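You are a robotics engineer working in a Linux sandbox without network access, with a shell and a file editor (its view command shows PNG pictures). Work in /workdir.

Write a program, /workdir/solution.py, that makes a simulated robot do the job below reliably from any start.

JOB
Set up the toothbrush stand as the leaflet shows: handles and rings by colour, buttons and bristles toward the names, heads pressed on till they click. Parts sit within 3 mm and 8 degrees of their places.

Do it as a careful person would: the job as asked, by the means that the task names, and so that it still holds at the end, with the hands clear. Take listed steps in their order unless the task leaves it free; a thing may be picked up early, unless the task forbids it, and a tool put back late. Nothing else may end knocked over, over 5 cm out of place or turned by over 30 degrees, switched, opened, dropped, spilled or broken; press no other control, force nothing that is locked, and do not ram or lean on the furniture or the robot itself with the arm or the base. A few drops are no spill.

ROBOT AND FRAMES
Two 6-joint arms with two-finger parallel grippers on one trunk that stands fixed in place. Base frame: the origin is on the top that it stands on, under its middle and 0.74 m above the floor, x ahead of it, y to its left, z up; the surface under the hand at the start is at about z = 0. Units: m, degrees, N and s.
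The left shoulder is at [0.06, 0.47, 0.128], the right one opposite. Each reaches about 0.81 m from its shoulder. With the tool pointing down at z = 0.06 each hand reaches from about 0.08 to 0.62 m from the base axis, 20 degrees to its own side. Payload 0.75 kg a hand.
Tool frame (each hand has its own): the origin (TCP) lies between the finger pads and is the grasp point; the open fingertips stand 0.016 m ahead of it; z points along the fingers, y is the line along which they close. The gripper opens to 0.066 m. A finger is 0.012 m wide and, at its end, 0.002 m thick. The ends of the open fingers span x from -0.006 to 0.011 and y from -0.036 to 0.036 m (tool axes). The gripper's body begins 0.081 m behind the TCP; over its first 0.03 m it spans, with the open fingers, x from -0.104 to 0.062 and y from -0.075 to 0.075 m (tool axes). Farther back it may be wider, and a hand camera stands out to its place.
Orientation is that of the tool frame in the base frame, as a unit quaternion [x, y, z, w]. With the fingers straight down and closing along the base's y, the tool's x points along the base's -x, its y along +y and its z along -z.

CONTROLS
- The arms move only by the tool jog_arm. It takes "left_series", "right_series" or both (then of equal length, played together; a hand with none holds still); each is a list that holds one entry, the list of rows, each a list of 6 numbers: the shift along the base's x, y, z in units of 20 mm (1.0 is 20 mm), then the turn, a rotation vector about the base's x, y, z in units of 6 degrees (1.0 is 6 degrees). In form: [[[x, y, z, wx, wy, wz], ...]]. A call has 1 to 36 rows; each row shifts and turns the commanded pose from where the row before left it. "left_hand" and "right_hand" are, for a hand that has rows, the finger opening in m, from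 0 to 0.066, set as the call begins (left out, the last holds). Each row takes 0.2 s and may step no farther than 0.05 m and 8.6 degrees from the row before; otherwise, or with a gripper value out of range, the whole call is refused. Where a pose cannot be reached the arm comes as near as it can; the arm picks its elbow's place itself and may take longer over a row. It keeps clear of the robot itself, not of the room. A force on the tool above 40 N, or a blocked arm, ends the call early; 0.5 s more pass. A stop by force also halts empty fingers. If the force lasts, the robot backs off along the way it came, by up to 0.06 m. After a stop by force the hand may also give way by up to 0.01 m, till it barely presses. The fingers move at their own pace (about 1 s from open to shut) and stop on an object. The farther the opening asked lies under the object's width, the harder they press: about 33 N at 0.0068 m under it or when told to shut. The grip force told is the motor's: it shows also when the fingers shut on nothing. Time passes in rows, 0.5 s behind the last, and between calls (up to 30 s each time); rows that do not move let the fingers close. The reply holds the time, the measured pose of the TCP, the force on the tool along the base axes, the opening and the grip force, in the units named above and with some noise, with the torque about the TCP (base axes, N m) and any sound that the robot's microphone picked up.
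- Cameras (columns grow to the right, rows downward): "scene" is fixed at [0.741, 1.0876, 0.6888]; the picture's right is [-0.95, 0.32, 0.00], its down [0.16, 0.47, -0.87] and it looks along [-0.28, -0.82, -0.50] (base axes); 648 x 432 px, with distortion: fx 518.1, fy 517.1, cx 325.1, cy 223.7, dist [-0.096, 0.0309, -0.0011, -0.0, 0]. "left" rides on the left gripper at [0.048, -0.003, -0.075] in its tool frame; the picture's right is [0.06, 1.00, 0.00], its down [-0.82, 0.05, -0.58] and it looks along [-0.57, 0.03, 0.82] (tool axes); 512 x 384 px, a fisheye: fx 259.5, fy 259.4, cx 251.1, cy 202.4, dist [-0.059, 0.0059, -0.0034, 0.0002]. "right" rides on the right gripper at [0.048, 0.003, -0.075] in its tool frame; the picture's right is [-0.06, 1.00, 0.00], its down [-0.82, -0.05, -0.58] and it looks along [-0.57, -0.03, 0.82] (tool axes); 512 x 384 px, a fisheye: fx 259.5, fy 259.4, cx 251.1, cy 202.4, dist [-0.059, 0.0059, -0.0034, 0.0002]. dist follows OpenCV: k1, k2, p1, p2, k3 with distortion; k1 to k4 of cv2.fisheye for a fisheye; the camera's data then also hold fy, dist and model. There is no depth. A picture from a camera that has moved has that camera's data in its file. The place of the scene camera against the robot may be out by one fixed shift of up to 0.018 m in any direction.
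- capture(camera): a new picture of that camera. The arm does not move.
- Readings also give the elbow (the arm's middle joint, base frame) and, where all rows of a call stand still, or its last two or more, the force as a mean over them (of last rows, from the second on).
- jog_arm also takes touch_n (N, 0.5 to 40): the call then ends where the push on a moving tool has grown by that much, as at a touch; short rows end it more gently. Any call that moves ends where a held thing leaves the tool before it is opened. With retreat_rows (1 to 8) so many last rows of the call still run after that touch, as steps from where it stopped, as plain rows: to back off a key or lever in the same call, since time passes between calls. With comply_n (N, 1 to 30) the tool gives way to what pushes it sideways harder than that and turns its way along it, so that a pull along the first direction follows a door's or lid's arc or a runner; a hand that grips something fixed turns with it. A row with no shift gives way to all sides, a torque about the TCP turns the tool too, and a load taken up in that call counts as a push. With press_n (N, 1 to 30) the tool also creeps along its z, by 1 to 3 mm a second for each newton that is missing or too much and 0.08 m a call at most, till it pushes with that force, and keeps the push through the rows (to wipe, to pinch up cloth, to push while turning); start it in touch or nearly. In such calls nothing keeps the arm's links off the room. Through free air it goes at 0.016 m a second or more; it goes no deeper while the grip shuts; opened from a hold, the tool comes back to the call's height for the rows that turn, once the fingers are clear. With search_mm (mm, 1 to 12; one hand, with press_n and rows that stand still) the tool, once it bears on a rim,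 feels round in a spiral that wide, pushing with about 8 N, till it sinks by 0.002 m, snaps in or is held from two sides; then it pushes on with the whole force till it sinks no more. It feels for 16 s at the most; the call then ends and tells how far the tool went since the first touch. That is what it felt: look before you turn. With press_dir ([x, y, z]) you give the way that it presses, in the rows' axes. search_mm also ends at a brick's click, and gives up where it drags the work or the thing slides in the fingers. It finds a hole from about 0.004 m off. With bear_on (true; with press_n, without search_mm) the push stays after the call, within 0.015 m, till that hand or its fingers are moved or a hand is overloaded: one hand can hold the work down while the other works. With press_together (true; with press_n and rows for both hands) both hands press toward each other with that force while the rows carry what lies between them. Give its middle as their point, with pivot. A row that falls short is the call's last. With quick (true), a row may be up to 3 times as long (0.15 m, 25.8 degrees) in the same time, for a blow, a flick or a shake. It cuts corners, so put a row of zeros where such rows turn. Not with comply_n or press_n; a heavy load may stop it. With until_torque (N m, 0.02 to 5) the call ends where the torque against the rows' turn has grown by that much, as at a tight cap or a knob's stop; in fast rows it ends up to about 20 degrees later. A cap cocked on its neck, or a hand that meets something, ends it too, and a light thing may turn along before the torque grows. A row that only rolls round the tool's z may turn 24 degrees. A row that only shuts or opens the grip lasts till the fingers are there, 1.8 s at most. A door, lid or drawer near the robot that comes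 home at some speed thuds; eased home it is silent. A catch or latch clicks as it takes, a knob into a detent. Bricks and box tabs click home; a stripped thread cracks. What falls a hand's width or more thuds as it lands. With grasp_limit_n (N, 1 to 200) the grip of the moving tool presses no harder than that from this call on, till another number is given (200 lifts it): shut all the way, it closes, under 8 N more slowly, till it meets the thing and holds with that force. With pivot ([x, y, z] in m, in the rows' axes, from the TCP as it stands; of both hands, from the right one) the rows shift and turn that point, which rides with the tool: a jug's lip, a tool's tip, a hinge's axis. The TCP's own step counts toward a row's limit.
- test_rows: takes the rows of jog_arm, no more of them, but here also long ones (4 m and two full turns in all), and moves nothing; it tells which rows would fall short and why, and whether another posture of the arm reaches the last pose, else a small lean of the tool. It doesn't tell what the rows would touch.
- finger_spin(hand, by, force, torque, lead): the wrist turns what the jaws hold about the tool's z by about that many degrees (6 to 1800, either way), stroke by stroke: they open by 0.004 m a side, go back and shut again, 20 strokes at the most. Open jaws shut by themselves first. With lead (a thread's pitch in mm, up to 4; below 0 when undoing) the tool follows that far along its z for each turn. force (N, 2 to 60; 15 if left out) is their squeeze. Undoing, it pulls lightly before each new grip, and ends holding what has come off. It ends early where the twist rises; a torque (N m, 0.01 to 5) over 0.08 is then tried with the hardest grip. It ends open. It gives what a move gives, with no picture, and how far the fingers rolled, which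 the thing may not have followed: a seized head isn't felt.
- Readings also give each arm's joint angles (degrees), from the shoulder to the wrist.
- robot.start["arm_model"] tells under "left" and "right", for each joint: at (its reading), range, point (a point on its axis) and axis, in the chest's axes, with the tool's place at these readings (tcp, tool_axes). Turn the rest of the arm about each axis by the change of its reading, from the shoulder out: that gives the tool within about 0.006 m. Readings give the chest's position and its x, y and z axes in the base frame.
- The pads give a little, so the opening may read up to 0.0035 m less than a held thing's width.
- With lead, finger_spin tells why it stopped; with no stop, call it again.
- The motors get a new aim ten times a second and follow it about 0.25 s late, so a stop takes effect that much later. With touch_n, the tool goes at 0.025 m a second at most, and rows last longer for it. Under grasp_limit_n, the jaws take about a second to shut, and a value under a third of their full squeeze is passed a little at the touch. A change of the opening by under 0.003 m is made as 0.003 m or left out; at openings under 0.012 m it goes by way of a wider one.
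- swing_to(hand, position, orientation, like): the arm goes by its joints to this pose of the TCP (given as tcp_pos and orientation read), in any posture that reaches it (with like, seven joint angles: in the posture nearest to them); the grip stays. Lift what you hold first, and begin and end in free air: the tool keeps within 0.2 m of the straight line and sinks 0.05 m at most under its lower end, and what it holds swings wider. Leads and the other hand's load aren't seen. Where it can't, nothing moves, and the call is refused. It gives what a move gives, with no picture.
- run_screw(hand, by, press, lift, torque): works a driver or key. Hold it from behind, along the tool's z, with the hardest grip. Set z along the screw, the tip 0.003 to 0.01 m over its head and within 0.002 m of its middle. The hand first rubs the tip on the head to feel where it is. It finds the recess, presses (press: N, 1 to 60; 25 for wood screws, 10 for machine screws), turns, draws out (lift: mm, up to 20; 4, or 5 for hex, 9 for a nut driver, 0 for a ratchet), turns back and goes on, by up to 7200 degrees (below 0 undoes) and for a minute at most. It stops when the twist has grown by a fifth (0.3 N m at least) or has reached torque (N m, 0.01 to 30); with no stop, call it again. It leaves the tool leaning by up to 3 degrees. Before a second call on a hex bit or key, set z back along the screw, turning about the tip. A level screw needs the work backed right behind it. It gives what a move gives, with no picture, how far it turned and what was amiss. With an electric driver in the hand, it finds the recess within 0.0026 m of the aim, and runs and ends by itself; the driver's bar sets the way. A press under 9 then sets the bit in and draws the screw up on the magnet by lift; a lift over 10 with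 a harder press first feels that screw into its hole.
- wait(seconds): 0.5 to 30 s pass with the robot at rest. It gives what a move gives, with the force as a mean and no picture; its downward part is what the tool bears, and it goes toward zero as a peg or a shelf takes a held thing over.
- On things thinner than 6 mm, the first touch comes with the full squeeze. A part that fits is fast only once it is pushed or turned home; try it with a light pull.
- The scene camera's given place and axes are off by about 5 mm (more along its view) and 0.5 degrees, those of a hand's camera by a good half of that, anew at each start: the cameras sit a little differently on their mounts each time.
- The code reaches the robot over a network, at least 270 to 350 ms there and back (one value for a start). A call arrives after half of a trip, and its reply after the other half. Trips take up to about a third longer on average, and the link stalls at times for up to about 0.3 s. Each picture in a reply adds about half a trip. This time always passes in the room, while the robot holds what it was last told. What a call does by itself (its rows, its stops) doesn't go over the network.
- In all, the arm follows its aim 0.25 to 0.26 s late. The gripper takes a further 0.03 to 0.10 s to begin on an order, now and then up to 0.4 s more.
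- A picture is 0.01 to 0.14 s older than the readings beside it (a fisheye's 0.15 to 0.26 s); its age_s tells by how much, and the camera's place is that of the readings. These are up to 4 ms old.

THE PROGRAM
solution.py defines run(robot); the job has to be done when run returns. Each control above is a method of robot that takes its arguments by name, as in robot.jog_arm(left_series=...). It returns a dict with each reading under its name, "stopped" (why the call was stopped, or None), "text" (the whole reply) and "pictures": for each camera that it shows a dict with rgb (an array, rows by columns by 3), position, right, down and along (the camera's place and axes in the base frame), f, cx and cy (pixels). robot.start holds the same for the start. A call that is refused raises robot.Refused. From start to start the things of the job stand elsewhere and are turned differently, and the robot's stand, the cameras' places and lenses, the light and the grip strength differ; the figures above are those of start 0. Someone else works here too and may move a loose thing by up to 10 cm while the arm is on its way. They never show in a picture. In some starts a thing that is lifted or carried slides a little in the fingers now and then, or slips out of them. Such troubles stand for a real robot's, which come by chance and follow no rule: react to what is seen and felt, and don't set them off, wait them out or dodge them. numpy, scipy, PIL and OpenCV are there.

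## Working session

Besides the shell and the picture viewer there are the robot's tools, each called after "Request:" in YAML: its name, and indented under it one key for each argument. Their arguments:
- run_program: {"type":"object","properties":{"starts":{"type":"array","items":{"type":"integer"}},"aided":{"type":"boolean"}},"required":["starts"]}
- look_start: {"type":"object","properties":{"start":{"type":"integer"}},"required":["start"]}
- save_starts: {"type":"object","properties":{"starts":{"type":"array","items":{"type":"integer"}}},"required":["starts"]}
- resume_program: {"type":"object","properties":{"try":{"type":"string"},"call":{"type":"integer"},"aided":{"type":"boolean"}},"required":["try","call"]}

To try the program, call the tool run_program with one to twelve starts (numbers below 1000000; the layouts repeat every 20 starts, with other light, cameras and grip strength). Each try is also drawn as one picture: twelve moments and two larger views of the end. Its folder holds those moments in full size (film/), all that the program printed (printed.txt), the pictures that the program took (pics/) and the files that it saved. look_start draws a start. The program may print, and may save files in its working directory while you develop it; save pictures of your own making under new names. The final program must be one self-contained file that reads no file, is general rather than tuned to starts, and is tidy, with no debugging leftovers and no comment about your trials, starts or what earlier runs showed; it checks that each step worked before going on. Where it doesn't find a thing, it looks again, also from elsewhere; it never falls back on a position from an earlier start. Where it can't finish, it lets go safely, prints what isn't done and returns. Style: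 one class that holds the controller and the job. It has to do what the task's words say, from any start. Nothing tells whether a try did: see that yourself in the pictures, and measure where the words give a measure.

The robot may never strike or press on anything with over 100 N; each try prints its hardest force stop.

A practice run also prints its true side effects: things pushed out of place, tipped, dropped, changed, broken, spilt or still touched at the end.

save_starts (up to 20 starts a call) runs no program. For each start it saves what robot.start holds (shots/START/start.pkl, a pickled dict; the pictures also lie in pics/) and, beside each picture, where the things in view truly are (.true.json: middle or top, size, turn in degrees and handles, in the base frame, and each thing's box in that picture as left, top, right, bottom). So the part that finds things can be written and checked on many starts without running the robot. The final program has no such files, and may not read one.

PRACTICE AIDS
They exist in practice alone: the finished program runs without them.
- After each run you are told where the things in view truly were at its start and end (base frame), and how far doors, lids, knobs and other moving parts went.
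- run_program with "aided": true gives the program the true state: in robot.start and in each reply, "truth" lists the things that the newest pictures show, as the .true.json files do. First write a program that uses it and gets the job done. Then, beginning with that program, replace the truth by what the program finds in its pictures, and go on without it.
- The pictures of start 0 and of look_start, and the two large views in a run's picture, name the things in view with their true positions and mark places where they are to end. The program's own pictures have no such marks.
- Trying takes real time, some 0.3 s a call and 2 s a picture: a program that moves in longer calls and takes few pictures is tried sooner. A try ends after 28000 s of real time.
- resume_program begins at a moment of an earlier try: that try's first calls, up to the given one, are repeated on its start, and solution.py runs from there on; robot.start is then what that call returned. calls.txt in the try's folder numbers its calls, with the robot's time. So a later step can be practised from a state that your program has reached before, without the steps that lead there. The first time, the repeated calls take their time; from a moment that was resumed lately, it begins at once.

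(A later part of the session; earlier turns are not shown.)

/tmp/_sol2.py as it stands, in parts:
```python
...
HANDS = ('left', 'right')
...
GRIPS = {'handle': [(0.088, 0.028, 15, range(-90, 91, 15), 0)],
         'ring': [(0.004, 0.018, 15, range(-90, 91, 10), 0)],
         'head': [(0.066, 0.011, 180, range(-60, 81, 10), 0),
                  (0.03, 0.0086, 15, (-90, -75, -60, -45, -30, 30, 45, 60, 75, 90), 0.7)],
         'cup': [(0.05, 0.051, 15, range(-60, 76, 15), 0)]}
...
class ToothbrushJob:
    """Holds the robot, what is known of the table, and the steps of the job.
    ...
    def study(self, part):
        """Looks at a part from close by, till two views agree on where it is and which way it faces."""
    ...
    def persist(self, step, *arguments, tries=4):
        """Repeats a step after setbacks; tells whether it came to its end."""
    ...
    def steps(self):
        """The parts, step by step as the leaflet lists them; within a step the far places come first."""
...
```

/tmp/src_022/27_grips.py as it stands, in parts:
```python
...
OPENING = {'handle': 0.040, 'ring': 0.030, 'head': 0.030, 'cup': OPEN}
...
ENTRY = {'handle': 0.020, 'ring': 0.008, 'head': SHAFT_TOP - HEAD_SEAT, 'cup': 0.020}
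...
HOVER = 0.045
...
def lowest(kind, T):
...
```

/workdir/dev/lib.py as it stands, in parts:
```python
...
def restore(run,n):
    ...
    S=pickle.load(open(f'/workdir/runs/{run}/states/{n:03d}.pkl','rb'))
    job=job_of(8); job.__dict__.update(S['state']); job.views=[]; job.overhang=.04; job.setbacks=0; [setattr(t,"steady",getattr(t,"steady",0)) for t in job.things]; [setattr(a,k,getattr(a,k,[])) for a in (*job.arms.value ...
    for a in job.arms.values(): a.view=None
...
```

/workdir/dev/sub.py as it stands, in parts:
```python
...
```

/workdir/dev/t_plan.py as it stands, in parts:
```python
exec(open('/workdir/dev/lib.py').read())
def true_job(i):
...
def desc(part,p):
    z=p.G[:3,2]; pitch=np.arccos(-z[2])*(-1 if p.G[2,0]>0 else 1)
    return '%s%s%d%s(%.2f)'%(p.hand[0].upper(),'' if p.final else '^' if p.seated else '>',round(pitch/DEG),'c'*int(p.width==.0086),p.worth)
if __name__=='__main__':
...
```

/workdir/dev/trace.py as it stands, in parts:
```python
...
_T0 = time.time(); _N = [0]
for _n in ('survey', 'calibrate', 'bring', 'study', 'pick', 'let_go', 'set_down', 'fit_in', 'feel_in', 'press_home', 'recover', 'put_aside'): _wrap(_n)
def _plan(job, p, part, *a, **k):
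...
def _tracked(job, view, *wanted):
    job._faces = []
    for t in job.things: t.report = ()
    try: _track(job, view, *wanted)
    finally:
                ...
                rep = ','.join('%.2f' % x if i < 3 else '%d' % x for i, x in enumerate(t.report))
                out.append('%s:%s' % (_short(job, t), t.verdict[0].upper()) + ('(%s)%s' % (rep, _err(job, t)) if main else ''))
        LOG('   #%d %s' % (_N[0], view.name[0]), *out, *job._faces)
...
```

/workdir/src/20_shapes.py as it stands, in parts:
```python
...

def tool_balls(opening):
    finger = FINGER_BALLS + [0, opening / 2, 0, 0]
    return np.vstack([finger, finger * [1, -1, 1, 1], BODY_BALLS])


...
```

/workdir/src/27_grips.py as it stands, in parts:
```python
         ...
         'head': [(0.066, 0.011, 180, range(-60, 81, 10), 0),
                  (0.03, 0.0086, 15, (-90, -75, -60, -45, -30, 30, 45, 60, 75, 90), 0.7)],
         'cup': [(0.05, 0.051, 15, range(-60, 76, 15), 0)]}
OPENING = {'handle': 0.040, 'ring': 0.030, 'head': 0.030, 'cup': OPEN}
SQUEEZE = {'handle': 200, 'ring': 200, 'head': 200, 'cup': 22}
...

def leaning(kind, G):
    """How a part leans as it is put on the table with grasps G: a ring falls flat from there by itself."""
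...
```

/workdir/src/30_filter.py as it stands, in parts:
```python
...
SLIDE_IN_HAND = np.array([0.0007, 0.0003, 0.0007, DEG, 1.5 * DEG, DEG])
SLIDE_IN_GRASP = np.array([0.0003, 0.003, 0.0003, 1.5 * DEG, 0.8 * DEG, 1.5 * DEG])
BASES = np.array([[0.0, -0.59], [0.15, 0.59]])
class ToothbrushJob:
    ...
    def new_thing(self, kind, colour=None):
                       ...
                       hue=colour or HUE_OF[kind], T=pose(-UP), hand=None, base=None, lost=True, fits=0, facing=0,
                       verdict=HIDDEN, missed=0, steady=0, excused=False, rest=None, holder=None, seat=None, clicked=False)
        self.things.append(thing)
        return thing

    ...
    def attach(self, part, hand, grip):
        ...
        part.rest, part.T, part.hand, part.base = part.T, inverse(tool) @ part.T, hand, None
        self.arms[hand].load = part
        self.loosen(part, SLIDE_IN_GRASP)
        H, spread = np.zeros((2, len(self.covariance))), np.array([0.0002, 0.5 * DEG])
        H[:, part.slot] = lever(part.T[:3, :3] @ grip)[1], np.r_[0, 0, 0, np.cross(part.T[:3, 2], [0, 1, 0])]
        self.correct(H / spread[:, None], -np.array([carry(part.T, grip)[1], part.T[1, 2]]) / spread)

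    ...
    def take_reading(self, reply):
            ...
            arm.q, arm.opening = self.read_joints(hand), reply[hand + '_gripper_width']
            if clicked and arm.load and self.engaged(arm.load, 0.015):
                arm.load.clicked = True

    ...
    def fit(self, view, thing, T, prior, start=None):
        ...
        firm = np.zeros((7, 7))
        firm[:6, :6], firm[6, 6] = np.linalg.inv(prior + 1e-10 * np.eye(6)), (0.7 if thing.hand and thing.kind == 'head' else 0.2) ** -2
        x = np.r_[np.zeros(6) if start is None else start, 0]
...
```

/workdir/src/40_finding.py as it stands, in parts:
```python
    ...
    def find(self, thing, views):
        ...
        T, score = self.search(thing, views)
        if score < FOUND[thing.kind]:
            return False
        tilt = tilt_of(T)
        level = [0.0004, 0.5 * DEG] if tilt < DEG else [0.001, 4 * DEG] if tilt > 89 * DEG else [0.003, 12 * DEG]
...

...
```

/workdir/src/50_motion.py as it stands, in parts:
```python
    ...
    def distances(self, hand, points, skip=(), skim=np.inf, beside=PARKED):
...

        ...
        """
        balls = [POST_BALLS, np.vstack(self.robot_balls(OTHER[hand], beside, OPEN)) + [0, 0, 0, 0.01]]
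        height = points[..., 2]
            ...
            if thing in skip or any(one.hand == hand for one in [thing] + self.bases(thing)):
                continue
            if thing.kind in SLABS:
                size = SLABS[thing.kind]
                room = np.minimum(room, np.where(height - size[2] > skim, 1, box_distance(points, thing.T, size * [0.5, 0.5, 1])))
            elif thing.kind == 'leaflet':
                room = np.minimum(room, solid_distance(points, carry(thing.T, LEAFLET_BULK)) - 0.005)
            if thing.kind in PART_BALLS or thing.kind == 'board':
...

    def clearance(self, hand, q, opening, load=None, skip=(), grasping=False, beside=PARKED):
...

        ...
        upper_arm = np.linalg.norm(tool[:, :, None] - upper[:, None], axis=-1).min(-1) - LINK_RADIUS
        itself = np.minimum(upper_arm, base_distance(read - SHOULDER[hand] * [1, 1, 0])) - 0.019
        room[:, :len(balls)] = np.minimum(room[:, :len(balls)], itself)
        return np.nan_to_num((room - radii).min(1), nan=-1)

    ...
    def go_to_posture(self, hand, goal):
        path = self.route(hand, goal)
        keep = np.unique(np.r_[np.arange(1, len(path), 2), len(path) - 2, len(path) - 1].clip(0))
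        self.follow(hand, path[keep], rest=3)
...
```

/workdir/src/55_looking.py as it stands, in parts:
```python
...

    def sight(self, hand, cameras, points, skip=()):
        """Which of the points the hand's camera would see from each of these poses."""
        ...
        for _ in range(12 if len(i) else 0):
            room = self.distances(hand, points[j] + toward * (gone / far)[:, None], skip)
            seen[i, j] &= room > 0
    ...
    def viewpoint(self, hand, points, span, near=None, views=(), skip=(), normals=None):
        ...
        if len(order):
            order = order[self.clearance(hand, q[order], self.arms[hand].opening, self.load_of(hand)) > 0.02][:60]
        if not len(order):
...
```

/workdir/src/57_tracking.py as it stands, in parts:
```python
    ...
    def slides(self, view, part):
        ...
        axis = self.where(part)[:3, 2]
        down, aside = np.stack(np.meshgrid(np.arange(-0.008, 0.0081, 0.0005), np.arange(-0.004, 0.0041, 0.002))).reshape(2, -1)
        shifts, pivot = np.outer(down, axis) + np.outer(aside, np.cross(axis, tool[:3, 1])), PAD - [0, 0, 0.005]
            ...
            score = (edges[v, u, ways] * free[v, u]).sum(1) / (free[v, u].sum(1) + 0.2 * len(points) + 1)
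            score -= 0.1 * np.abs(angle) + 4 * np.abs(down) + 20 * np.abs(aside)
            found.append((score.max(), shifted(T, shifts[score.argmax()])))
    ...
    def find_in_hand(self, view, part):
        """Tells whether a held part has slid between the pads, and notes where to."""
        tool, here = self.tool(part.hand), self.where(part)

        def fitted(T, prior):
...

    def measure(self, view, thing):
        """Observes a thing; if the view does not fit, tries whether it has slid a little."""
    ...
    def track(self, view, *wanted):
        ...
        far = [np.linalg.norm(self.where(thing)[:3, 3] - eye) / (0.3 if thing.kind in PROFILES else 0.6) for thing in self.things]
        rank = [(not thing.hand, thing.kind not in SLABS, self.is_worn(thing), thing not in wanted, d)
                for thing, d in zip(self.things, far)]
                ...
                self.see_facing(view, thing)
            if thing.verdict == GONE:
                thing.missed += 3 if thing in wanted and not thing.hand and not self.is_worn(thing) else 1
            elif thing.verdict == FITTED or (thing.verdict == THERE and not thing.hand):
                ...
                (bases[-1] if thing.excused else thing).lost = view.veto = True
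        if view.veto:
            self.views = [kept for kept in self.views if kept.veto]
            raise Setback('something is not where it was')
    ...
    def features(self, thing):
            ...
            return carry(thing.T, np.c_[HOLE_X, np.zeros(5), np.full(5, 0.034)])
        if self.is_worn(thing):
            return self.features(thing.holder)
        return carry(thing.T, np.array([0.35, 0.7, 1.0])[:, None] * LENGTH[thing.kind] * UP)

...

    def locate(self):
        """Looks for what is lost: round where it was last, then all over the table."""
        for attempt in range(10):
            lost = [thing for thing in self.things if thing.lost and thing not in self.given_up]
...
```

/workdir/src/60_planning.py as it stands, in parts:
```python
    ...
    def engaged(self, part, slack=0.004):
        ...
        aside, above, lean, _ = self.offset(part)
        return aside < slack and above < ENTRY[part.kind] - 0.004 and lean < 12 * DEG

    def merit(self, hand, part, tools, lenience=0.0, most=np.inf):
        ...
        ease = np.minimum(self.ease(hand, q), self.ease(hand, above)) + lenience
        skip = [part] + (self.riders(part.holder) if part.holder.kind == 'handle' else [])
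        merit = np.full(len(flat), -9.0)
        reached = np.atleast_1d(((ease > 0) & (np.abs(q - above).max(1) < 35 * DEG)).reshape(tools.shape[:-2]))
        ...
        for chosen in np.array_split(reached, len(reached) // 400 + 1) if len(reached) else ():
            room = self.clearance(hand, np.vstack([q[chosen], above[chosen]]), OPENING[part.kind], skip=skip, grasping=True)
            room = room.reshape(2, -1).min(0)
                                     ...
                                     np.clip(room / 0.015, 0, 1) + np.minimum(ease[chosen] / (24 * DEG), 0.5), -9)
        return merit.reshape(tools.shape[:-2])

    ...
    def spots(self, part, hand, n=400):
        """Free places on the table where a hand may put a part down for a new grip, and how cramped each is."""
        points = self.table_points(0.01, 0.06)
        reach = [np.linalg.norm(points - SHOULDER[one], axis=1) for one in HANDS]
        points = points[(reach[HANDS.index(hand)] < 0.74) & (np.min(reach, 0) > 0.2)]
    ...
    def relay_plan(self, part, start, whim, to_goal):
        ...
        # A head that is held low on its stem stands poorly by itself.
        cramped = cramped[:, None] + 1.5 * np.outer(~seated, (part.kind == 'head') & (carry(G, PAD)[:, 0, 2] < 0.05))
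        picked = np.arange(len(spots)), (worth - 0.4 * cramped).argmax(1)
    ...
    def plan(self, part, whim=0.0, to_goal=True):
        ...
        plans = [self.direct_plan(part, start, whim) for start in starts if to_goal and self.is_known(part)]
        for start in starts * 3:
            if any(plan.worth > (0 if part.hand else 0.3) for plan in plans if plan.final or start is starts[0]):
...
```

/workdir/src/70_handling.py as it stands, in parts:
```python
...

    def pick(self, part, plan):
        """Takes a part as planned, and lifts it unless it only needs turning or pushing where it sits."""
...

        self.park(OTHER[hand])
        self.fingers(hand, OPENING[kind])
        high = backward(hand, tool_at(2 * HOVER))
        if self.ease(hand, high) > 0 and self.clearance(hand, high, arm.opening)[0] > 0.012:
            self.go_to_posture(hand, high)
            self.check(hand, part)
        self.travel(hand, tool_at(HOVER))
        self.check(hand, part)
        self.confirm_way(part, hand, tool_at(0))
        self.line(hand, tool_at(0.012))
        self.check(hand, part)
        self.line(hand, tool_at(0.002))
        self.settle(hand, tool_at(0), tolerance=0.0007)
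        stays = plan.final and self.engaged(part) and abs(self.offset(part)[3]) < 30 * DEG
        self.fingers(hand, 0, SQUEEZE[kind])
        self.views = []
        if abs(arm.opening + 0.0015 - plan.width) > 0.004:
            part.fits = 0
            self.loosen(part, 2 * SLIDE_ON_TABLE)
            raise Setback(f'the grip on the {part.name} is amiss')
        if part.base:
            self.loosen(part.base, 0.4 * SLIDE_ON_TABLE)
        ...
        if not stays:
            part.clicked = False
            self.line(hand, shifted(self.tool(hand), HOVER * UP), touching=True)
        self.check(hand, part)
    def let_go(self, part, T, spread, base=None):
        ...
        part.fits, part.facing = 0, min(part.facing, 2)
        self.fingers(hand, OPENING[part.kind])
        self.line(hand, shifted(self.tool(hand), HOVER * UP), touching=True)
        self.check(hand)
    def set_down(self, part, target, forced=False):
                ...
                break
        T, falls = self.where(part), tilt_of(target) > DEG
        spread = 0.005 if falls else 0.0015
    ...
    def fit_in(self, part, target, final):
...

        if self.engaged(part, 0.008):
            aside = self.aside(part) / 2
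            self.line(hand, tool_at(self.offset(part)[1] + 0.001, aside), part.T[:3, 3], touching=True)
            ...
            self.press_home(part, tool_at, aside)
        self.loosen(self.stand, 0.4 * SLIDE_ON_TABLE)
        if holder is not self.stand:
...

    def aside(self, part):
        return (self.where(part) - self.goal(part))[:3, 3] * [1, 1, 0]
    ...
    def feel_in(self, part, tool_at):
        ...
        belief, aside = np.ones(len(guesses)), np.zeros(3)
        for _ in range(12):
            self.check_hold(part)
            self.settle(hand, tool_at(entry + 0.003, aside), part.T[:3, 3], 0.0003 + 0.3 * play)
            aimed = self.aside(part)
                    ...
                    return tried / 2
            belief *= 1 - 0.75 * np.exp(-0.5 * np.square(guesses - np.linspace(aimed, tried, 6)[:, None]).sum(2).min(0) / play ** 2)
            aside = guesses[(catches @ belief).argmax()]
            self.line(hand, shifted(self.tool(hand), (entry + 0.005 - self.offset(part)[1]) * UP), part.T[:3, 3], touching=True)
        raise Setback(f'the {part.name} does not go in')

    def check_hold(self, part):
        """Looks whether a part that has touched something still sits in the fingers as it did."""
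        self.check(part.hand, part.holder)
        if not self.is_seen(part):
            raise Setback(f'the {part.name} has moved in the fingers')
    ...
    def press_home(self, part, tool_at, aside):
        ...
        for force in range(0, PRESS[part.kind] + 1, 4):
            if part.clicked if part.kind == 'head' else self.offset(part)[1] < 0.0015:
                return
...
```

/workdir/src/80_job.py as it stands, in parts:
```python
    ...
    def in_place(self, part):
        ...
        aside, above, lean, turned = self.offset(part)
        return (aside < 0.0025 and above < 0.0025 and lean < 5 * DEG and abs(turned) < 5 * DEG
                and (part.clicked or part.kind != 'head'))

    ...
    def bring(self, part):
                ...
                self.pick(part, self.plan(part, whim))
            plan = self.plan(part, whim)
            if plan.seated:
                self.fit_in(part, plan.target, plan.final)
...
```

```bash
cd /workdir && cp -r src /tmp/src_023 && cat > /tmp/e.py <<'E'
exec(open('/workdir/dev/sub.py').read())
# ---- shapes, grips
sub('src/20_shapes.py','''def tool_balls(opening):
    finger = FINGER_BALLS + [0, opening / 2, 0, 0]
''','''def tool_balls(opening):
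    """The balls of a gripper; with several openings, its fingers are at all of them."""
    finger = np.vstack([FINGER_BALLS + [0, one / 2, 0, 0] for one in np.atleast_1d(opening)])
''')
sub('src/27_grips.py','(0.03, 0.0086, 15, (-90, -75, -60, -45, -30, 30, 45, 60, 75, 90), 0.7)]','(0.028, 0.009, 15, (-90, -75, -60, -45, 45, 60, 75, 90), 1.1)]')
sub('src/27_grips.py',"OPENING = {'handle': 0.040, 'ring': 0.030, 'head': 0.030, 'cup': OPEN}",
"""# The opening with which a part is held, and the least one with which the fingers can pass it.
OPENINGS = {'handle': (0.027, 0.039), 'ring': (0.016, 0.028), 'head': (0.009, 0.021), 'cup': (0.051, OPEN)}
# How far a part can slide along its axis and still be held.
SLIP = {'handle': 0.028, 'ring': 0.006, 'head': 0.010, 'cup': 0.020}""")
sub('src/27_grips.py','''def leaning(kind, G):''','''def by_stem(kind, G):
    """Whether grasps G hold a head by its round stem, where it can rock between the pads."""
    return (kind == 'head') & (G[..., 2, :] @ np.r_[PAD, 1] < 0.05)


def leaning(kind, G):''')
# ---- filter
sub('src/30_filter.py',"excused=False, rest=None, holder=None, seat=None, clicked=False)","excused=False, rest=None, holder=None, seat=None,\n                       clicked=False, unsure=False, tries=0)")
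sub('src/30_filter.py','''        self.arms[hand].load = part
        self.loosen(part, SLIDE_IN_GRASP)
        H, spread = np.zeros((2, len(self.covariance))), np.array([0.0002, 0.5 * DEG])
''','''        self.arms[hand].load, part.unsure, part.tries = part, part.kind == 'head', 0
        rocking = by_stem(part.kind, inverse(part.T))
        self.loosen(part, SLIDE_IN_GRASP * [1, 1, 1, 1 + rocking, 1 + rocking, 1 + rocking])
        H, spread = np.zeros((2, len(self.covariance))), np.array([0.0002, (0.5 + 4 * rocking) * DEG])
''')
sub('src/30_filter.py',"if clicked and arm.load and self.engaged(arm.load, 0.015):","if clicked and arm.load and arm.load.kind == 'head' and self.engaged(arm.load, 0.015):")
sub('src/30_filter.py',"(0.7 if thing.hand and thing.kind == 'head' else 0.2)","(0.7 if thing.hand == view.name and thing.kind == 'head' else 0.2)")
sub('src/30_filter.py',"SLIDE_IN_GRASP =","SLIDE_UNSEEN = np.array([0.002, 0.0002, 0.002, 0.3 * DEG, 4 * DEG, 0.3 * DEG])\nSLIDE_IN_GRASP =")
# ---- finding
sub('src/40_finding.py',"        if score < FOUND[thing.kind]:\n            return False\n        tilt","        if score < FOUND[thing.kind] or (thing is self.stand and T[:3, 0] @ thing.T[:3, 0] < 0):\n            return False\n        tilt")
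# ---- motion
sub('src/50_motion.py',"        balls = [POST_BALLS, np.vstack(self.robot_balls(OTHER[hand], beside, OPEN)) + [0, 0, 0, 0.01]]",
"""        opening = self.arms[OTHER[hand]].opening if self.arms[OTHER[hand]].load else OPEN
        balls = [POST_BALLS, np.vstack(self.robot_balls(OTHER[hand], beside, opening)) + [0, 0, 0, 0.01]]""")
sub('src/50_motion.py','''        itself = np.minimum(upper_arm, base_distance(read - SHOULDER[hand] * [1, 1, 0])) - 0.019
        room[:, :len(balls)] = np.minimum(room[:, :len(balls)], itself)
        return np.nan_to_num((room - radii).min(1), nan=-1)''','''        itself = np.minimum(upper_arm - 0.019, base_distance(read - SHOULDER[hand] * [1, 1, 0]) - 0.017) - balls[:, 3]
        return np.nan_to_num(np.minimum((room - radii).min(1), 2 * itself.min(1)), nan=-1)''')
sub('src/50_motion.py','''        path = self.route(hand, goal)
''','''        path, load = self.route(hand, goal), self.arms[hand].load
        if load and load.kind == 'head':
            load.unsure = True
''')
# ---- looking
sub('src/55_looking.py','''    def sight(self, hand, cameras, points, skip=()):''','''    def beside(self, hand):
        """The posture of the other arm while this one looks: it makes way unless it holds something."""
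        other = self.arms[OTHER[hand]]
        return other.q if other.load else PARKED

    def sight(self, hand, cameras, points, skip=()):''')
sub('src/55_looking.py',"(gone / far)[:, None], skip)","(gone / far)[:, None], skip, beside=self.beside(hand))")
sub('src/55_looking.py',"            order = order[self.clearance(hand, q[order], self.arms[hand].opening, self.load_of(hand)) > 0.02][:60]",
"""            room = self.clearance(hand, q[order], self.arms[hand].opening, self.load_of(hand), beside=self.beside(hand))
            order = order[room > 0.02][:60]""")
sub('src/55_looking.py',"        self.park(OTHER[hand])\n        self.go_to_posture(hand, q)","        if self.beside(hand) is PARKED:\n            self.park(OTHER[hand])\n        self.go_to_posture(hand, q)")
# ---- tracking
sub('src/57_tracking.py',"np.meshgrid(np.arange(-0.008, 0.0081, 0.0005), np.arange(-0.004, 0.0041, 0.002))).reshape(2, -1)",
    "np.meshgrid(np.arange(-1, 1.01, 0.0006 / SLIP[part.kind]) * SLIP[part.kind], np.arange(-2, 3) * 0.002)).reshape(2, -1)")
sub('src/57_tracking.py',"        down, aside = np.stack(np.meshgrid(np.arange(-1, 1.01, 0.0006 / SLIP[part.kind]) * SLIP[part.kind], np.arange(-2, 3) * 0.002)).reshape(2, -1)",
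    "        slip = np.arange(0, SLIP[part.kind], 0.0006)\n        down, aside = np.stack(np.meshgrid(np.r_[slip, -slip[1:]], np.arange(-2, 3) * 0.002)).reshape(2, -1)")
sub('src/57_tracking.py',"score -= 0.1 * np.abs(angle) + 4 * np.abs(down) + 20 * np.abs(aside)","score -= 0.1 * np.abs(angle) + 0.04 * np.abs(down) / SLIP[part.kind] + 20 * np.abs(aside)")
between('src/57_tracking.py','        tool, here = self.tool(part.hand), self.where(part)\n','    def measure(','''        tool, here, own = self.tool(part.hand), self.where(part), view.name == part.hand
        vague = own and part.kind == 'head'

        def fitted(T, prior):
            fit = self.fit(view, part, T, prior)
            if not fit:
                return 0, T
            T = nudged(T, fit.nudge)
            telling, turned = 0.1 + (fit.normals[:, 1] * own) ** 2 + (not own), np.linalg.norm(np.cross(T[:3, 2], here[:3, 2]))
            return telling @ fit.good / (telling.sum() + 2) - (0.8 if vague else 0.15) * min(turned, 0.15), T

        unmoved = fitted(here, self.seeming_doubt(view, part))[0]
        part.slid = (unmoved, 0)  # DEV
        if unmoved > (0.45 if vague else 0.7 if own else 0.8):
            return False
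        free = np.kron(np.eye(2), tool[:3, :3]) * SLIDE_IN_HAND
        quality, T = max((fitted(T, free @ free.T) for T in [here] + self.slides(view, part)), key=lambda one: one[0])
        part.slid = (unmoved, quality)  # DEV
        if quality < max(unmoved + (0.18 if own else 0.1), 0.55):
            return False
        part.T, part.unsure = inverse(tool) @ T, True
        self.loosen(part, SLIDE_IN_HAND)
        fit = self.fit(view, part, T, self.seeming_doubt(view, part))
        return bool(fit) and self.absorb(view, part, fit)

    def view_from_side(self, part, *wanted):
        """Has the other hand look at a held part that may have slid: its own hand sees poorly how it leans."""
        if not part.unsure:
            return
        hand, views, fitted = OTHER[part.hand], [], 0
        points = np.tile(carry(self.where(part), np.array([[0.05], [0.3], [0.55]]) * LENGTH[part.kind] * UP), (2, 1))
        normals = unit(np.repeat([1, -1], 3)[:, None] * self.tool(part.hand)[:3, 1] + 0.3 * UP)
        self.loosen(part, SLIDE_UNSEEN)
        for attempt in range(5):
            before = part.T
            view = self.look(hand, points, (0.14, 0.25 + 0.07 * attempt), views=views, skip=[part],
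                             normals=normals if attempt < 3 else None)
            if view:
                views.append(view)
                self.track(view, part, *wanted)
                fitted += part.verdict == FITTED
                settled = np.linalg.norm(gap(before, part.T)[:3]) < 0.0025 and not by_stem(part.kind, inverse(part.T))
                if part.verdict == FITTED and (settled or fitted > 1):
                    break
        part.unsure = False
        self.park(hand)

''')
sub('src/57_tracking.py',"rank = [(not thing.hand, thing.kind not in SLABS,","rank = [(thing.hand != view.name, bool(thing.hand), thing.kind not in SLABS,")
sub('src/57_tracking.py','''                continue
            urgent =''','''                continue
            if thing.hand == view.name and thing.kind == 'head' and not thing.unsure:
                continue
            urgent =''')
between('src/57_tracking.py','            if thing.verdict == GONE:\n','        if view.veto:\n','''            if thing.verdict == GONE and not thing.clicked:
                thing.missed += 3 if thing in wanted and not thing.hand and not self.is_worn(thing) else 1
                thing.unsure = True
            elif thing.verdict == FITTED or (thing.verdict == THERE and not thing.hand):
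                thing.missed, thing.excused = 0, False
            if thing.missed > 2 and not thing.hand:
                thing.lost = view.veto = True
''')
sub('src/57_tracking.py','''        if self.is_worn(thing):
            return self.features(thing.holder)
''','''        if thing.kind in SLABS:
            return carry(thing.T, box_corners(SLABS[thing.kind] * [0.5, 0.5, 1])[1::2] + 0.004 * UP)
        if self.is_worn(thing):
            return self.features(thing.holder)
''')
sub('src/57_tracking.py','''    def locate(self):
        """Looks for what is lost: round where it was last, then all over the table."""
''','''    def confirm(self, thing):
        """Looks whether a thing is still where it was."""
        views = []
        for hand in np.repeat(self.hands_for(thing.T[:3, 3]), 2):
            view = self.look(str(hand), self.features(thing), (0.2, 0.38), views=views)
            if view:
                views.append(view)
                self.track(view, thing)
                if thing.verdict == FITTED:
                    return
        thing.lost = True

    def locate(self):
        """Looks for what is lost: first at what it sat on, then round where it was last, then all over the table."""
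        for thing in self.things:
            if thing.lost and thing.base and not thing.excused and not self.bases(thing)[-1].lost:
                thing.excused = True
                self.confirm(self.bases(thing)[-1])
''')
# ---- planning
sub('src/60_planning.py',"        return aside < slack and above < ENTRY[part.kind] - 0.004 and lean < 12 * DEG","        return part.clicked or (aside < slack and above < ENTRY[part.kind] - 0.004 and lean < 12 * DEG)\n\n    def room_at(self, hand, part, q, opening):\n        skip = [part] + (self.riders(part.holder) if part.holder.kind == 'handle' else [])\n        return self.clearance(hand, q, opening, skip=skip, grasping=True)")
sub('src/60_planning.py',"        skip = [part] + (self.riders(part.holder) if part.holder.kind == 'handle' else [])\n        merit = np.full","        merit = np.full")
between('src/60_planning.py',"            room = self.clearance(hand, np.vstack","        return merit.reshape",'''            room = self.room_at(hand, part, np.vstack([q[chosen], above[chosen]]), OPENINGS[part.kind]).reshape(2, -1).min(0)
            good = (np.clip(room / 0.015, 0, 1) + np.clip(ease[chosen] / (24 * DEG), 0.05, 0.5)) * np.clip(room / 0.005, 0.2, 1)
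            merit[chosen] = np.where(room > (-0.001 if lenience else 0.001), good, -9)
''')
sub('src/60_planning.py',"        points = self.table_points(0.01, 0.06)\n","        points = self.table_points(0.01, 0.06) * [1, 1, 0.5]\n")
sub('src/60_planning.py',"(part.kind == 'head') & (carry(G, PAD)[:, 0, 2] < 0.05))","by_stem(part.kind, G))")
sub('src/60_planning.py',"        for start in starts * 3:","        for start in [] if part.clicked else starts * 3:")
# ---- handling
sub('src/70_handling.py','''    def pick(self, part, plan):''','''    def open_round(self, hand, part, tool):
        """Opens the fingers to pass a part at this pose of the tool; wider than they must where there is room."""
        narrow = OPENINGS[part.kind][1]
        wide = min(narrow + 0.009, OPEN)
        roomy = self.room_at(hand, part, backward(hand, tool), wide)[0] > 0.006
        self.fingers(hand, wide if roomy or by_stem(part.kind, inverse(part.T) @ tool) else narrow)

    def pick(self, part, plan):''')
sub('src/70_handling.py',"        self.fingers(hand, OPENING[kind])\n","        self.open_round(hand, part, tool_at(0))\n")
sub('src/70_handling.py',"        stays = plan.final and self.engaged(part) and abs(self.offset(part)[3]) < 30 * DEG\n","        stays = part.clicked or (plan.final and self.engaged(part) and abs(self.offset(part)[3]) < 30 * DEG)\n")
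sub('src/70_handling.py',"            part.clicked = False\n","")
sub('src/70_handling.py',"        self.fingers(hand, OPENING[part.kind])\n","        self.open_round(hand, part, self.tool(hand))\n")
between('src/70_handling.py',"        self.travel(hand, tool_at(HOVER))\n        self.check(hand)\n        if unknown","        T, falls =",'''        self.park(OTHER[hand])
        self.travel(hand, tool_at(HOVER))
        self.check(hand)
        self.view_from_side(part)
        if unknown and self.is_known(part) and not forced:
            return
        self.confirm_way(part, hand, tool_at(0))
        seen = self.is_seen(part)
        if seen:
            self.line(hand, tool_at(0.012), part.T[:3, 3])
            self.check(hand)
            self.settle(hand, tool_at(0.004), part.T[:3, 3], 0.002)
        for height in (-0.003, -0.006, -0.009) if seen else np.arange(0.03, -0.02, -0.005):
            self.line(hand, tool_at(height), part.T[:3, 3], step=0.002, touching=True)
            held_up = self.miss(hand, tool_at(height), part.T[:3, 3])[2]
            if (held_up > 0.0018 and lowest(part.kind, self.where(part)) < 0.001) or (held_up > 0.005 and not seen):
                break
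''')
between('src/70_handling.py',"        if self.engaged(part, 0.008):\n            aside = self.aside(part) / 2","        self.loosen(self.stand, 0.4",'''        self.park(OTHER[hand])
        part.tries += 1
        if self.engaged(part, 0.008):
            aside = self.aside(part) / 2
            self.line(hand, tool_at(self.offset(part)[1] + 0.001, aside), part.T[:3, 3], touching=True)
        else:
            self.aim_at_seat(part, backward(hand, tool_at(HOVER)))
            self.travel(hand, tool_at(HOVER))
            self.check_hold(part)
            self.confirm_way(part, hand, tool_at(0))
            self.line(hand, tool_at(ENTRY[kind] + 0.008), part.T[:3, 3])
            aside = self.feel_in(part, tool_at)
        if not loosely:
            self.press_home(part, tool_at, aside)
        if kind == 'head' and not part.clicked:
            on_shaft = 0 < self.offset(part)[1] < HEAD_CATCH + 0.007
            if not on_shaft or (final and part.tries < 2):
                self.back_off(part)
            if final or not on_shaft:
                raise Setback('the head does not go on')
''')
sub('src/70_handling.py','''    def aside(self, part):''','''    def back_off(self, part):
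        """Lifts a held part just clear of its seat."""
        rise = max(ENTRY[part.kind] + 0.005 - self.offset(part)[1], 0.003)
        self.line(part.hand, shifted(self.tool(part.hand), rise * UP), part.T[:3, 3], touching=True)

    def aside(self, part):''')
sub('src/70_handling.py','''        for _ in range(12):
            self.check_hold(part)
''','''        for poke in range(12):
            part.unsure |= part.kind == 'head' and poke % 4 == 3
            self.check_hold(part)
''')
sub('src/70_handling.py','''            belief *= 1 - 0.75''','''            if poke and self.offset(part)[1] > entry + 0.004:
                raise Setback(f'something is in the {part.name}\\'s way')
            belief *= 1 - 0.75''')
sub('src/70_handling.py',"            self.line(hand, shifted(self.tool(hand), (entry + 0.005 - self.offset(part)[1]) * UP), part.T[:3, 3], touching=True)\n","            self.back_off(part)\n")
sub('src/70_handling.py','''        """Looks whether a part that has touched something still sits in the fingers as it did."""
        self.check(part.hand, part.holder)
''','''        """Looks whether a part that is close to its seat still sits in the fingers as it did."""
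        self.check(part.hand, part.holder)
        self.view_from_side(part, part.holder)
''')
sub('src/70_handling.py',"            if part.clicked if part.kind == 'head' else self.offset(part)[1] < 0.0015:","            if part.clicked or self.offset(part)[1] < (-0.003 if part.kind == 'head' else 0.0015):")
# ---- job
sub('src/80_job.py','''        return (aside < 0.0025 and above < 0.0025 and lean < 5 * DEG and abs(turned) < 5 * DEG
                and (part.clicked or part.kind != 'head'))''','''        seated = part.clicked if part.kind == 'head' else aside < 0.0025 and above < 0.0025 and lean < 5 * DEG
        return seated and abs(turned) < 5 * DEG''')
sub('src/80_job.py',"            plan = self.plan(part, whim)\n","            plan = self.plan(part, whim, to_goal=part.tries < 2)\n")
# ---- dev
sub('dev/trace.py',"'recover', 'put_aside'): _wrap(_n)","'recover', 'put_aside', 'confirm'): _wrap(_n)")
sub('dev/trace.py',"    for t in job.things: t.report = ()\n","    for t in job.things: t.report = (); t.slid = None\n")
sub('dev/trace.py',"+ ('(%s)%s' % (rep, _err(job, t)) if main else ''))","+ ('(%s)%s' % (rep, _err(job, t)) if main else '') + ('q%.2f/%.2f' % t.slid if t.slid else ''))")
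sub('dev/lib.py','''[setattr(t,"excused",getattr(t,"excused",False)) for t in job.things]''','''[setattr(t,k,getattr(t,k,False)) for t in job.things for k in ("excused","unsure","tries")]''')
sub('dev/t_plan.py',"'c'*int(p.width==.0086)","'c'*int(p.width==.009)")
E
python /tmp/e.py && grep -n "OPENING\b" src/*.py; dev/build.sh dev/aid.py dev/trace.py && python -m pyflakes solution.py 2>/dev/null | head; (OMP_NUM_THREADS=1 python dev/t_plan.py 3 8 5 2 9 > /tmp/plan1.txt 2>&1 &); OMP_NUM_THREADS=1 python dev/t_plan.py 11 16 13 17 4; sleep 5; cat /tmp/plan1.txt
```

```text
2602 solution.py
11 29s h:L0(1.42) h:L15(1.44) h:L15(1.50) h:L15(1.26) r:R20(1.42) r:L10(1.47) r:R0(1.47) r:R0(1.47) h:R>10(1.11)L10(1.50) h:R>30(1.00)L10(1.50) h:R40(0.18) h:R20(1.45) c:R15(1.50)
16 23s h:L0(1.42) h:R45(1.34) h:L15(1.44) h:R45(1.34) r:R10(1.47) r:R0(1.47) r:R0(1.47) r:R0(1.47) h:R>30(1.10)L10(1.50) h:R0(1.21) h:R40(0.16) h:R20(1.45) c:R15(1.50)
13 32s h:R75(1.19) h:R15(1.50) h:R15(1.50) h:R15(1.50) r:L40(1.32) r:L50(0.83) r:L>0(0.94)R10(1.47) r:L>10(0.94)R10(1.47) h:L>40(0.88)R30(1.38) h:L>20(0.95)R20(1.45) h:L>10(0.92)R10(1.50) h:L>10(0.87)R20(1.45) c:L30(1.42)
17 37s h:R75(1.19) h:R15(1.50) h:R15(1.50) h:R15(1.50) r:L20(1.42) r:L30(1.37) r:L40(0.99) r:L>-40(0.41)R50(1.12) h:L40(1.34) h:L60(1.06) h:L^40(0.10)R0(1.29) h:L>30(-0.14)R30(0.97) c:L15(1.50)
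4 16s h:R15(1.12) h:R60(1.26) h:R15(1.50) h:R45(1.32) r:L0(1.47) r:L0(1.47) r:L60(0.59) r:L30(1.37) h:L10(1.37) h:L30(1.05) h:L>40(1.04)R10(1.50) h:L>30(1.10)R10(1.50) c:L15(1.50)
3 25s h:L0(1.42) h:L15(1.50) h:L0(1.42) h:R45(1.34) r:R0(1.47) r:R0(1.47) r:R0(1.47) r:R0(1.47) h:R>30(1.10)L20(1.45) h:R0(1.39) h:R40(0.18) h:R20(1.45) c:R15(1.50)
8 30s h:L0(1.42) h:L15(1.50) h:L15(1.50) h:L45(1.25) r:L10(1.47) r:R10(1.44) r:R0(1.47) r:R0(1.47) h:R>30(0.98)L10(1.50) h:R>30(0.95)L10(1.50) h:R10(1.48) h:R40(0.25) c:R15(1.50)
5 17s h:R60(0.82) h:R30(0.65) h:R30(1.42) h:R30(1.42) r:L>40(1.02)R40(1.32) r:L60(0.74) r:L30(1.34) r:L20(1.42) h:L>40(0.53)R50(1.14) h:L>20(0.91)R40(1.34) h:L>40(1.04)R40(1.34) h:L-50(0.49) c:L15(1.50)
```

```bash
cd /workdir && cat > /tmp/e.py <<'E'
exec(open('/workdir/dev/sub.py').read())
between('src/70_handling.py',"        if kind == 'head' and not part.clicked:\n","        self.loosen(self.stand, 0.4",'''        if kind == 'head' and not part.clicked and (final or not 0 < self.offset(part)[1] < HEAD_CATCH + 0.007):
            self.back_off(part)
            raise Setback('the head does not go on')
''')
sub('src/70_handling.py','''        self.park(OTHER[hand])
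        self.travel(hand, tool_at(HOVER))
        self.check(hand)
        self.view_from_side''','''        self.park(OTHER[hand])
        if self.engaged(part, 0.008):
            self.back_off(part)
        self.travel(hand, tool_at(HOVER))
        self.check(hand)
        self.view_from_side''')
E
python /tmp/e.py; cat dev/only_cup.py; cat > dev/only_heads.py <<'E'
def _only(self):
    self.persist(self.survey)
    for hand in HANDS: self.persist(self.calibrate, hand)
    self.steps()
    def one(part):
        self.locate()
        if not part.hand:
            self.study(part); self.pick(part, self.plan(part, 0, to_goal=False))
        self.set_down(part, self.plan(part, 0, to_goal=False).target, forced=True)
    for k, part in enumerate(self.heads):
        if k == 2: GRIPS['head'] = GRIPS['head'][1:]
        self.persist(one, part, tries=2)
ToothbrushJob.do_job = _only
E
dev/build.sh dev/aid.py dev/trace.py dev/only_heads.py
```

```text
_steps = ToothbrushJob.steps
def _few(job):
    s = _steps(job); job.handles_all = job.handles; return [s[3], s[0][:1], s[1][:1], s[2][:1]]
ToothbrushJob.steps = _few
MAX_SETBACKS = 6
2614 solution.py
```

Request:
run_program:
  starts: [92,85]
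  aided: true

```text
start 92: the program ran to its end; ended at 715 s after 186 calls; force stops 0; side effects: none; picture: runs/024_start92/film.png
truly, at the start (base frame, m): toothbrush stand middle [0.17, 0.06, 0.015], turned -90.0 degrees; teal brush handle middle [0.274, 0.322, 0.08], turned -101.0 degrees; teal marker ring middle [0.133, -0.133, 0.004], turned 99.0 degrees; blue brush handle middle [0.154, 0.317, 0.08], turned -78.0 degrees; blue marker ring middle [0.206, -0.184, 0.016], turned 82.0 degrees; pink brush handle middle [0.334, 0.325, 0.08], turned -93.0 degrees; pink marker ring middle [0.002, -0.239, 0.004], turned -175.0 degrees; yellow brush handle middle [0.214, 0.32, 0.08], turned -71.0 degrees; yellow marker ring middle [0.167, -0.194, 0.016], turned 111.0 degrees; green rinse cup middle [0.266, -0.046, 0.038], turned 39.0 degrees; fresh brush head middle [0.066, -0.283, 0.052], turned -83.0 degrees; fresh brush head middle [0.126, -0.275, 0.052], turned -83.0 degrees; fresh brush head middle [0.185, -0.267, 0.052], turned -83.0 degrees; fresh brush head middle [0.245, -0.26, 0.052], turned -83.0 degrees; leaflet middle [0.435, -0.023, 0.133], turned -87.0 degrees; handle block middle [0.244, 0.321, 0.012], turned -87.0 degrees
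truly, at the end (base frame, m): toothbrush stand middle [0.17, 0.06, 0.015], turned -90.0 degrees; teal brush handle middle [0.274, 0.322, 0.08], turned -101.0 degrees; teal marker ring middle [0.133, -0.133, 0.004], turned 99.0 degrees; blue brush handle middle [0.154, 0.317, 0.08], turned -78.0 degrees; blue marker ring middle [0.205, -0.187, 0.016], turned 81.0 degrees; pink brush handle middle [0.334, 0.325, 0.08], turned -93.0 degrees; pink marker ring middle [0.002, -0.239, 0.004], turned -175.0 degrees; yellow brush handle middle [0.214, 0.32, 0.08], turned -71.0 degrees; yellow marker ring middle [0.166, -0.197, 0.016], turned 111.0 degrees; green rinse cup middle [0.266, -0.046, 0.038], turned 39.0 degrees; fresh brush head middle [0.234, -0.298, 0.014], turned -80.0 degrees; fresh brush head middle [0.264, 0.035, 0.04], turned -100.0 degrees; fresh brush head middle [0.305, -0.194, 0.04], turned -1.0 degrees; peg board middle [0.153, -0.246, 0.014], turned -83.0 degrees; leaflet middle [0.435, -0.023, 0.133], turned -87.0 degrees
186 62 669s ['no free way for the left arm', 'no free way for the left arm', 'something is not where it was']

start 85: the program ran to its end; ended at 617 s after 182 calls; force stops 1, the hardest at 46 N; side effects: none; picture: runs/024_start85/film.png
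truly, at the start (base frame, m): toothbrush stand middle [0.462, 0.004, 0.015], turned 149.0 degrees; teal brush handle middle [0.379, -0.323, 0.08], turned 77.0 degrees; teal marker ring middle [0.486, 0.211, 0.016], turned 65.0 degrees; blue brush handle middle [0.499, -0.321, 0.08], turned 100.0 degrees; blue marker ring middle [0.307, 0.158, 0.009], turned -131.0 degrees; pink brush handle middle [0.319, -0.324, 0.08], turned 85.0 degrees; pink marker ring middle [0.614, 0.239, 0.004], turned 119.0 degrees; yellow brush handle middle [0.439, -0.322, 0.08], turned 107.0 degrees; yellow marker ring middle [0.386, 0.171, 0.016], turned 134.0 degrees; green rinse cup middle [0.413, 0.329, 0.038], turned -70.0 degrees; fresh brush head middle [0.53, 0.245, 0.052], turned 90.0 degrees; fresh brush head middle [0.47, 0.245, 0.052], turned 90.0 degrees; fresh brush head middle [0.41, 0.244, 0.052], turned 90.0 degrees; fresh brush head middle [0.35, 0.244, 0.052], turned 90.0 degrees; leaflet middle [0.169, -0.036, 0.133], turned 91.0 degrees; handle block middle [0.409, -0.323, 0.012], turned 91.0 degrees
truly, at the end (base frame, m): toothbrush stand middle [0.529, 0.021, 0.015], turned 149.0 degrees; teal brush handle middle [0.379, -0.323, 0.08], turned 77.0 degrees; teal marker ring middle [0.486, 0.212, 0.016], turned 65.0 degrees; blue brush handle middle [0.499, -0.321, 0.08], turned 100.0 degrees; blue marker ring middle [0.307, 0.158, 0.009], turned -130.0 degrees; pink brush handle middle [0.319, -0.324, 0.08], turned 85.0 degrees; pink marker ring middle [0.614, 0.239, 0.004], turned 119.0 degrees; yellow brush handle middle [0.439, -0.322, 0.08], turned 107.0 degrees; yellow marker ring middle [0.385, 0.172, 0.016], turned 134.0 degrees; green rinse cup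 middle [0.413, 0.329, 0.038], turned -70.0 degrees; fresh brush head middle [0.372, -0.182, 0.04], turned -30.0 degrees; fresh brush head middle [0.262, -0.093, 0.04], turned -18.0 degrees; fresh brush head middle [0.322, -0.009, 0.04], turned 122.0 degrees; fresh brush head middle [0.283, 0.084, 0.006], turned -88.0 degrees; handle block middle [0.409, -0.323, 0.012], turned 91.0 degrees; leaflet middle [0.143, -0.02, 0.133], turned 93.0 degrees
182 55 528s ['something is not where it was', 'the right arm was stopped: stopped in ro']
```

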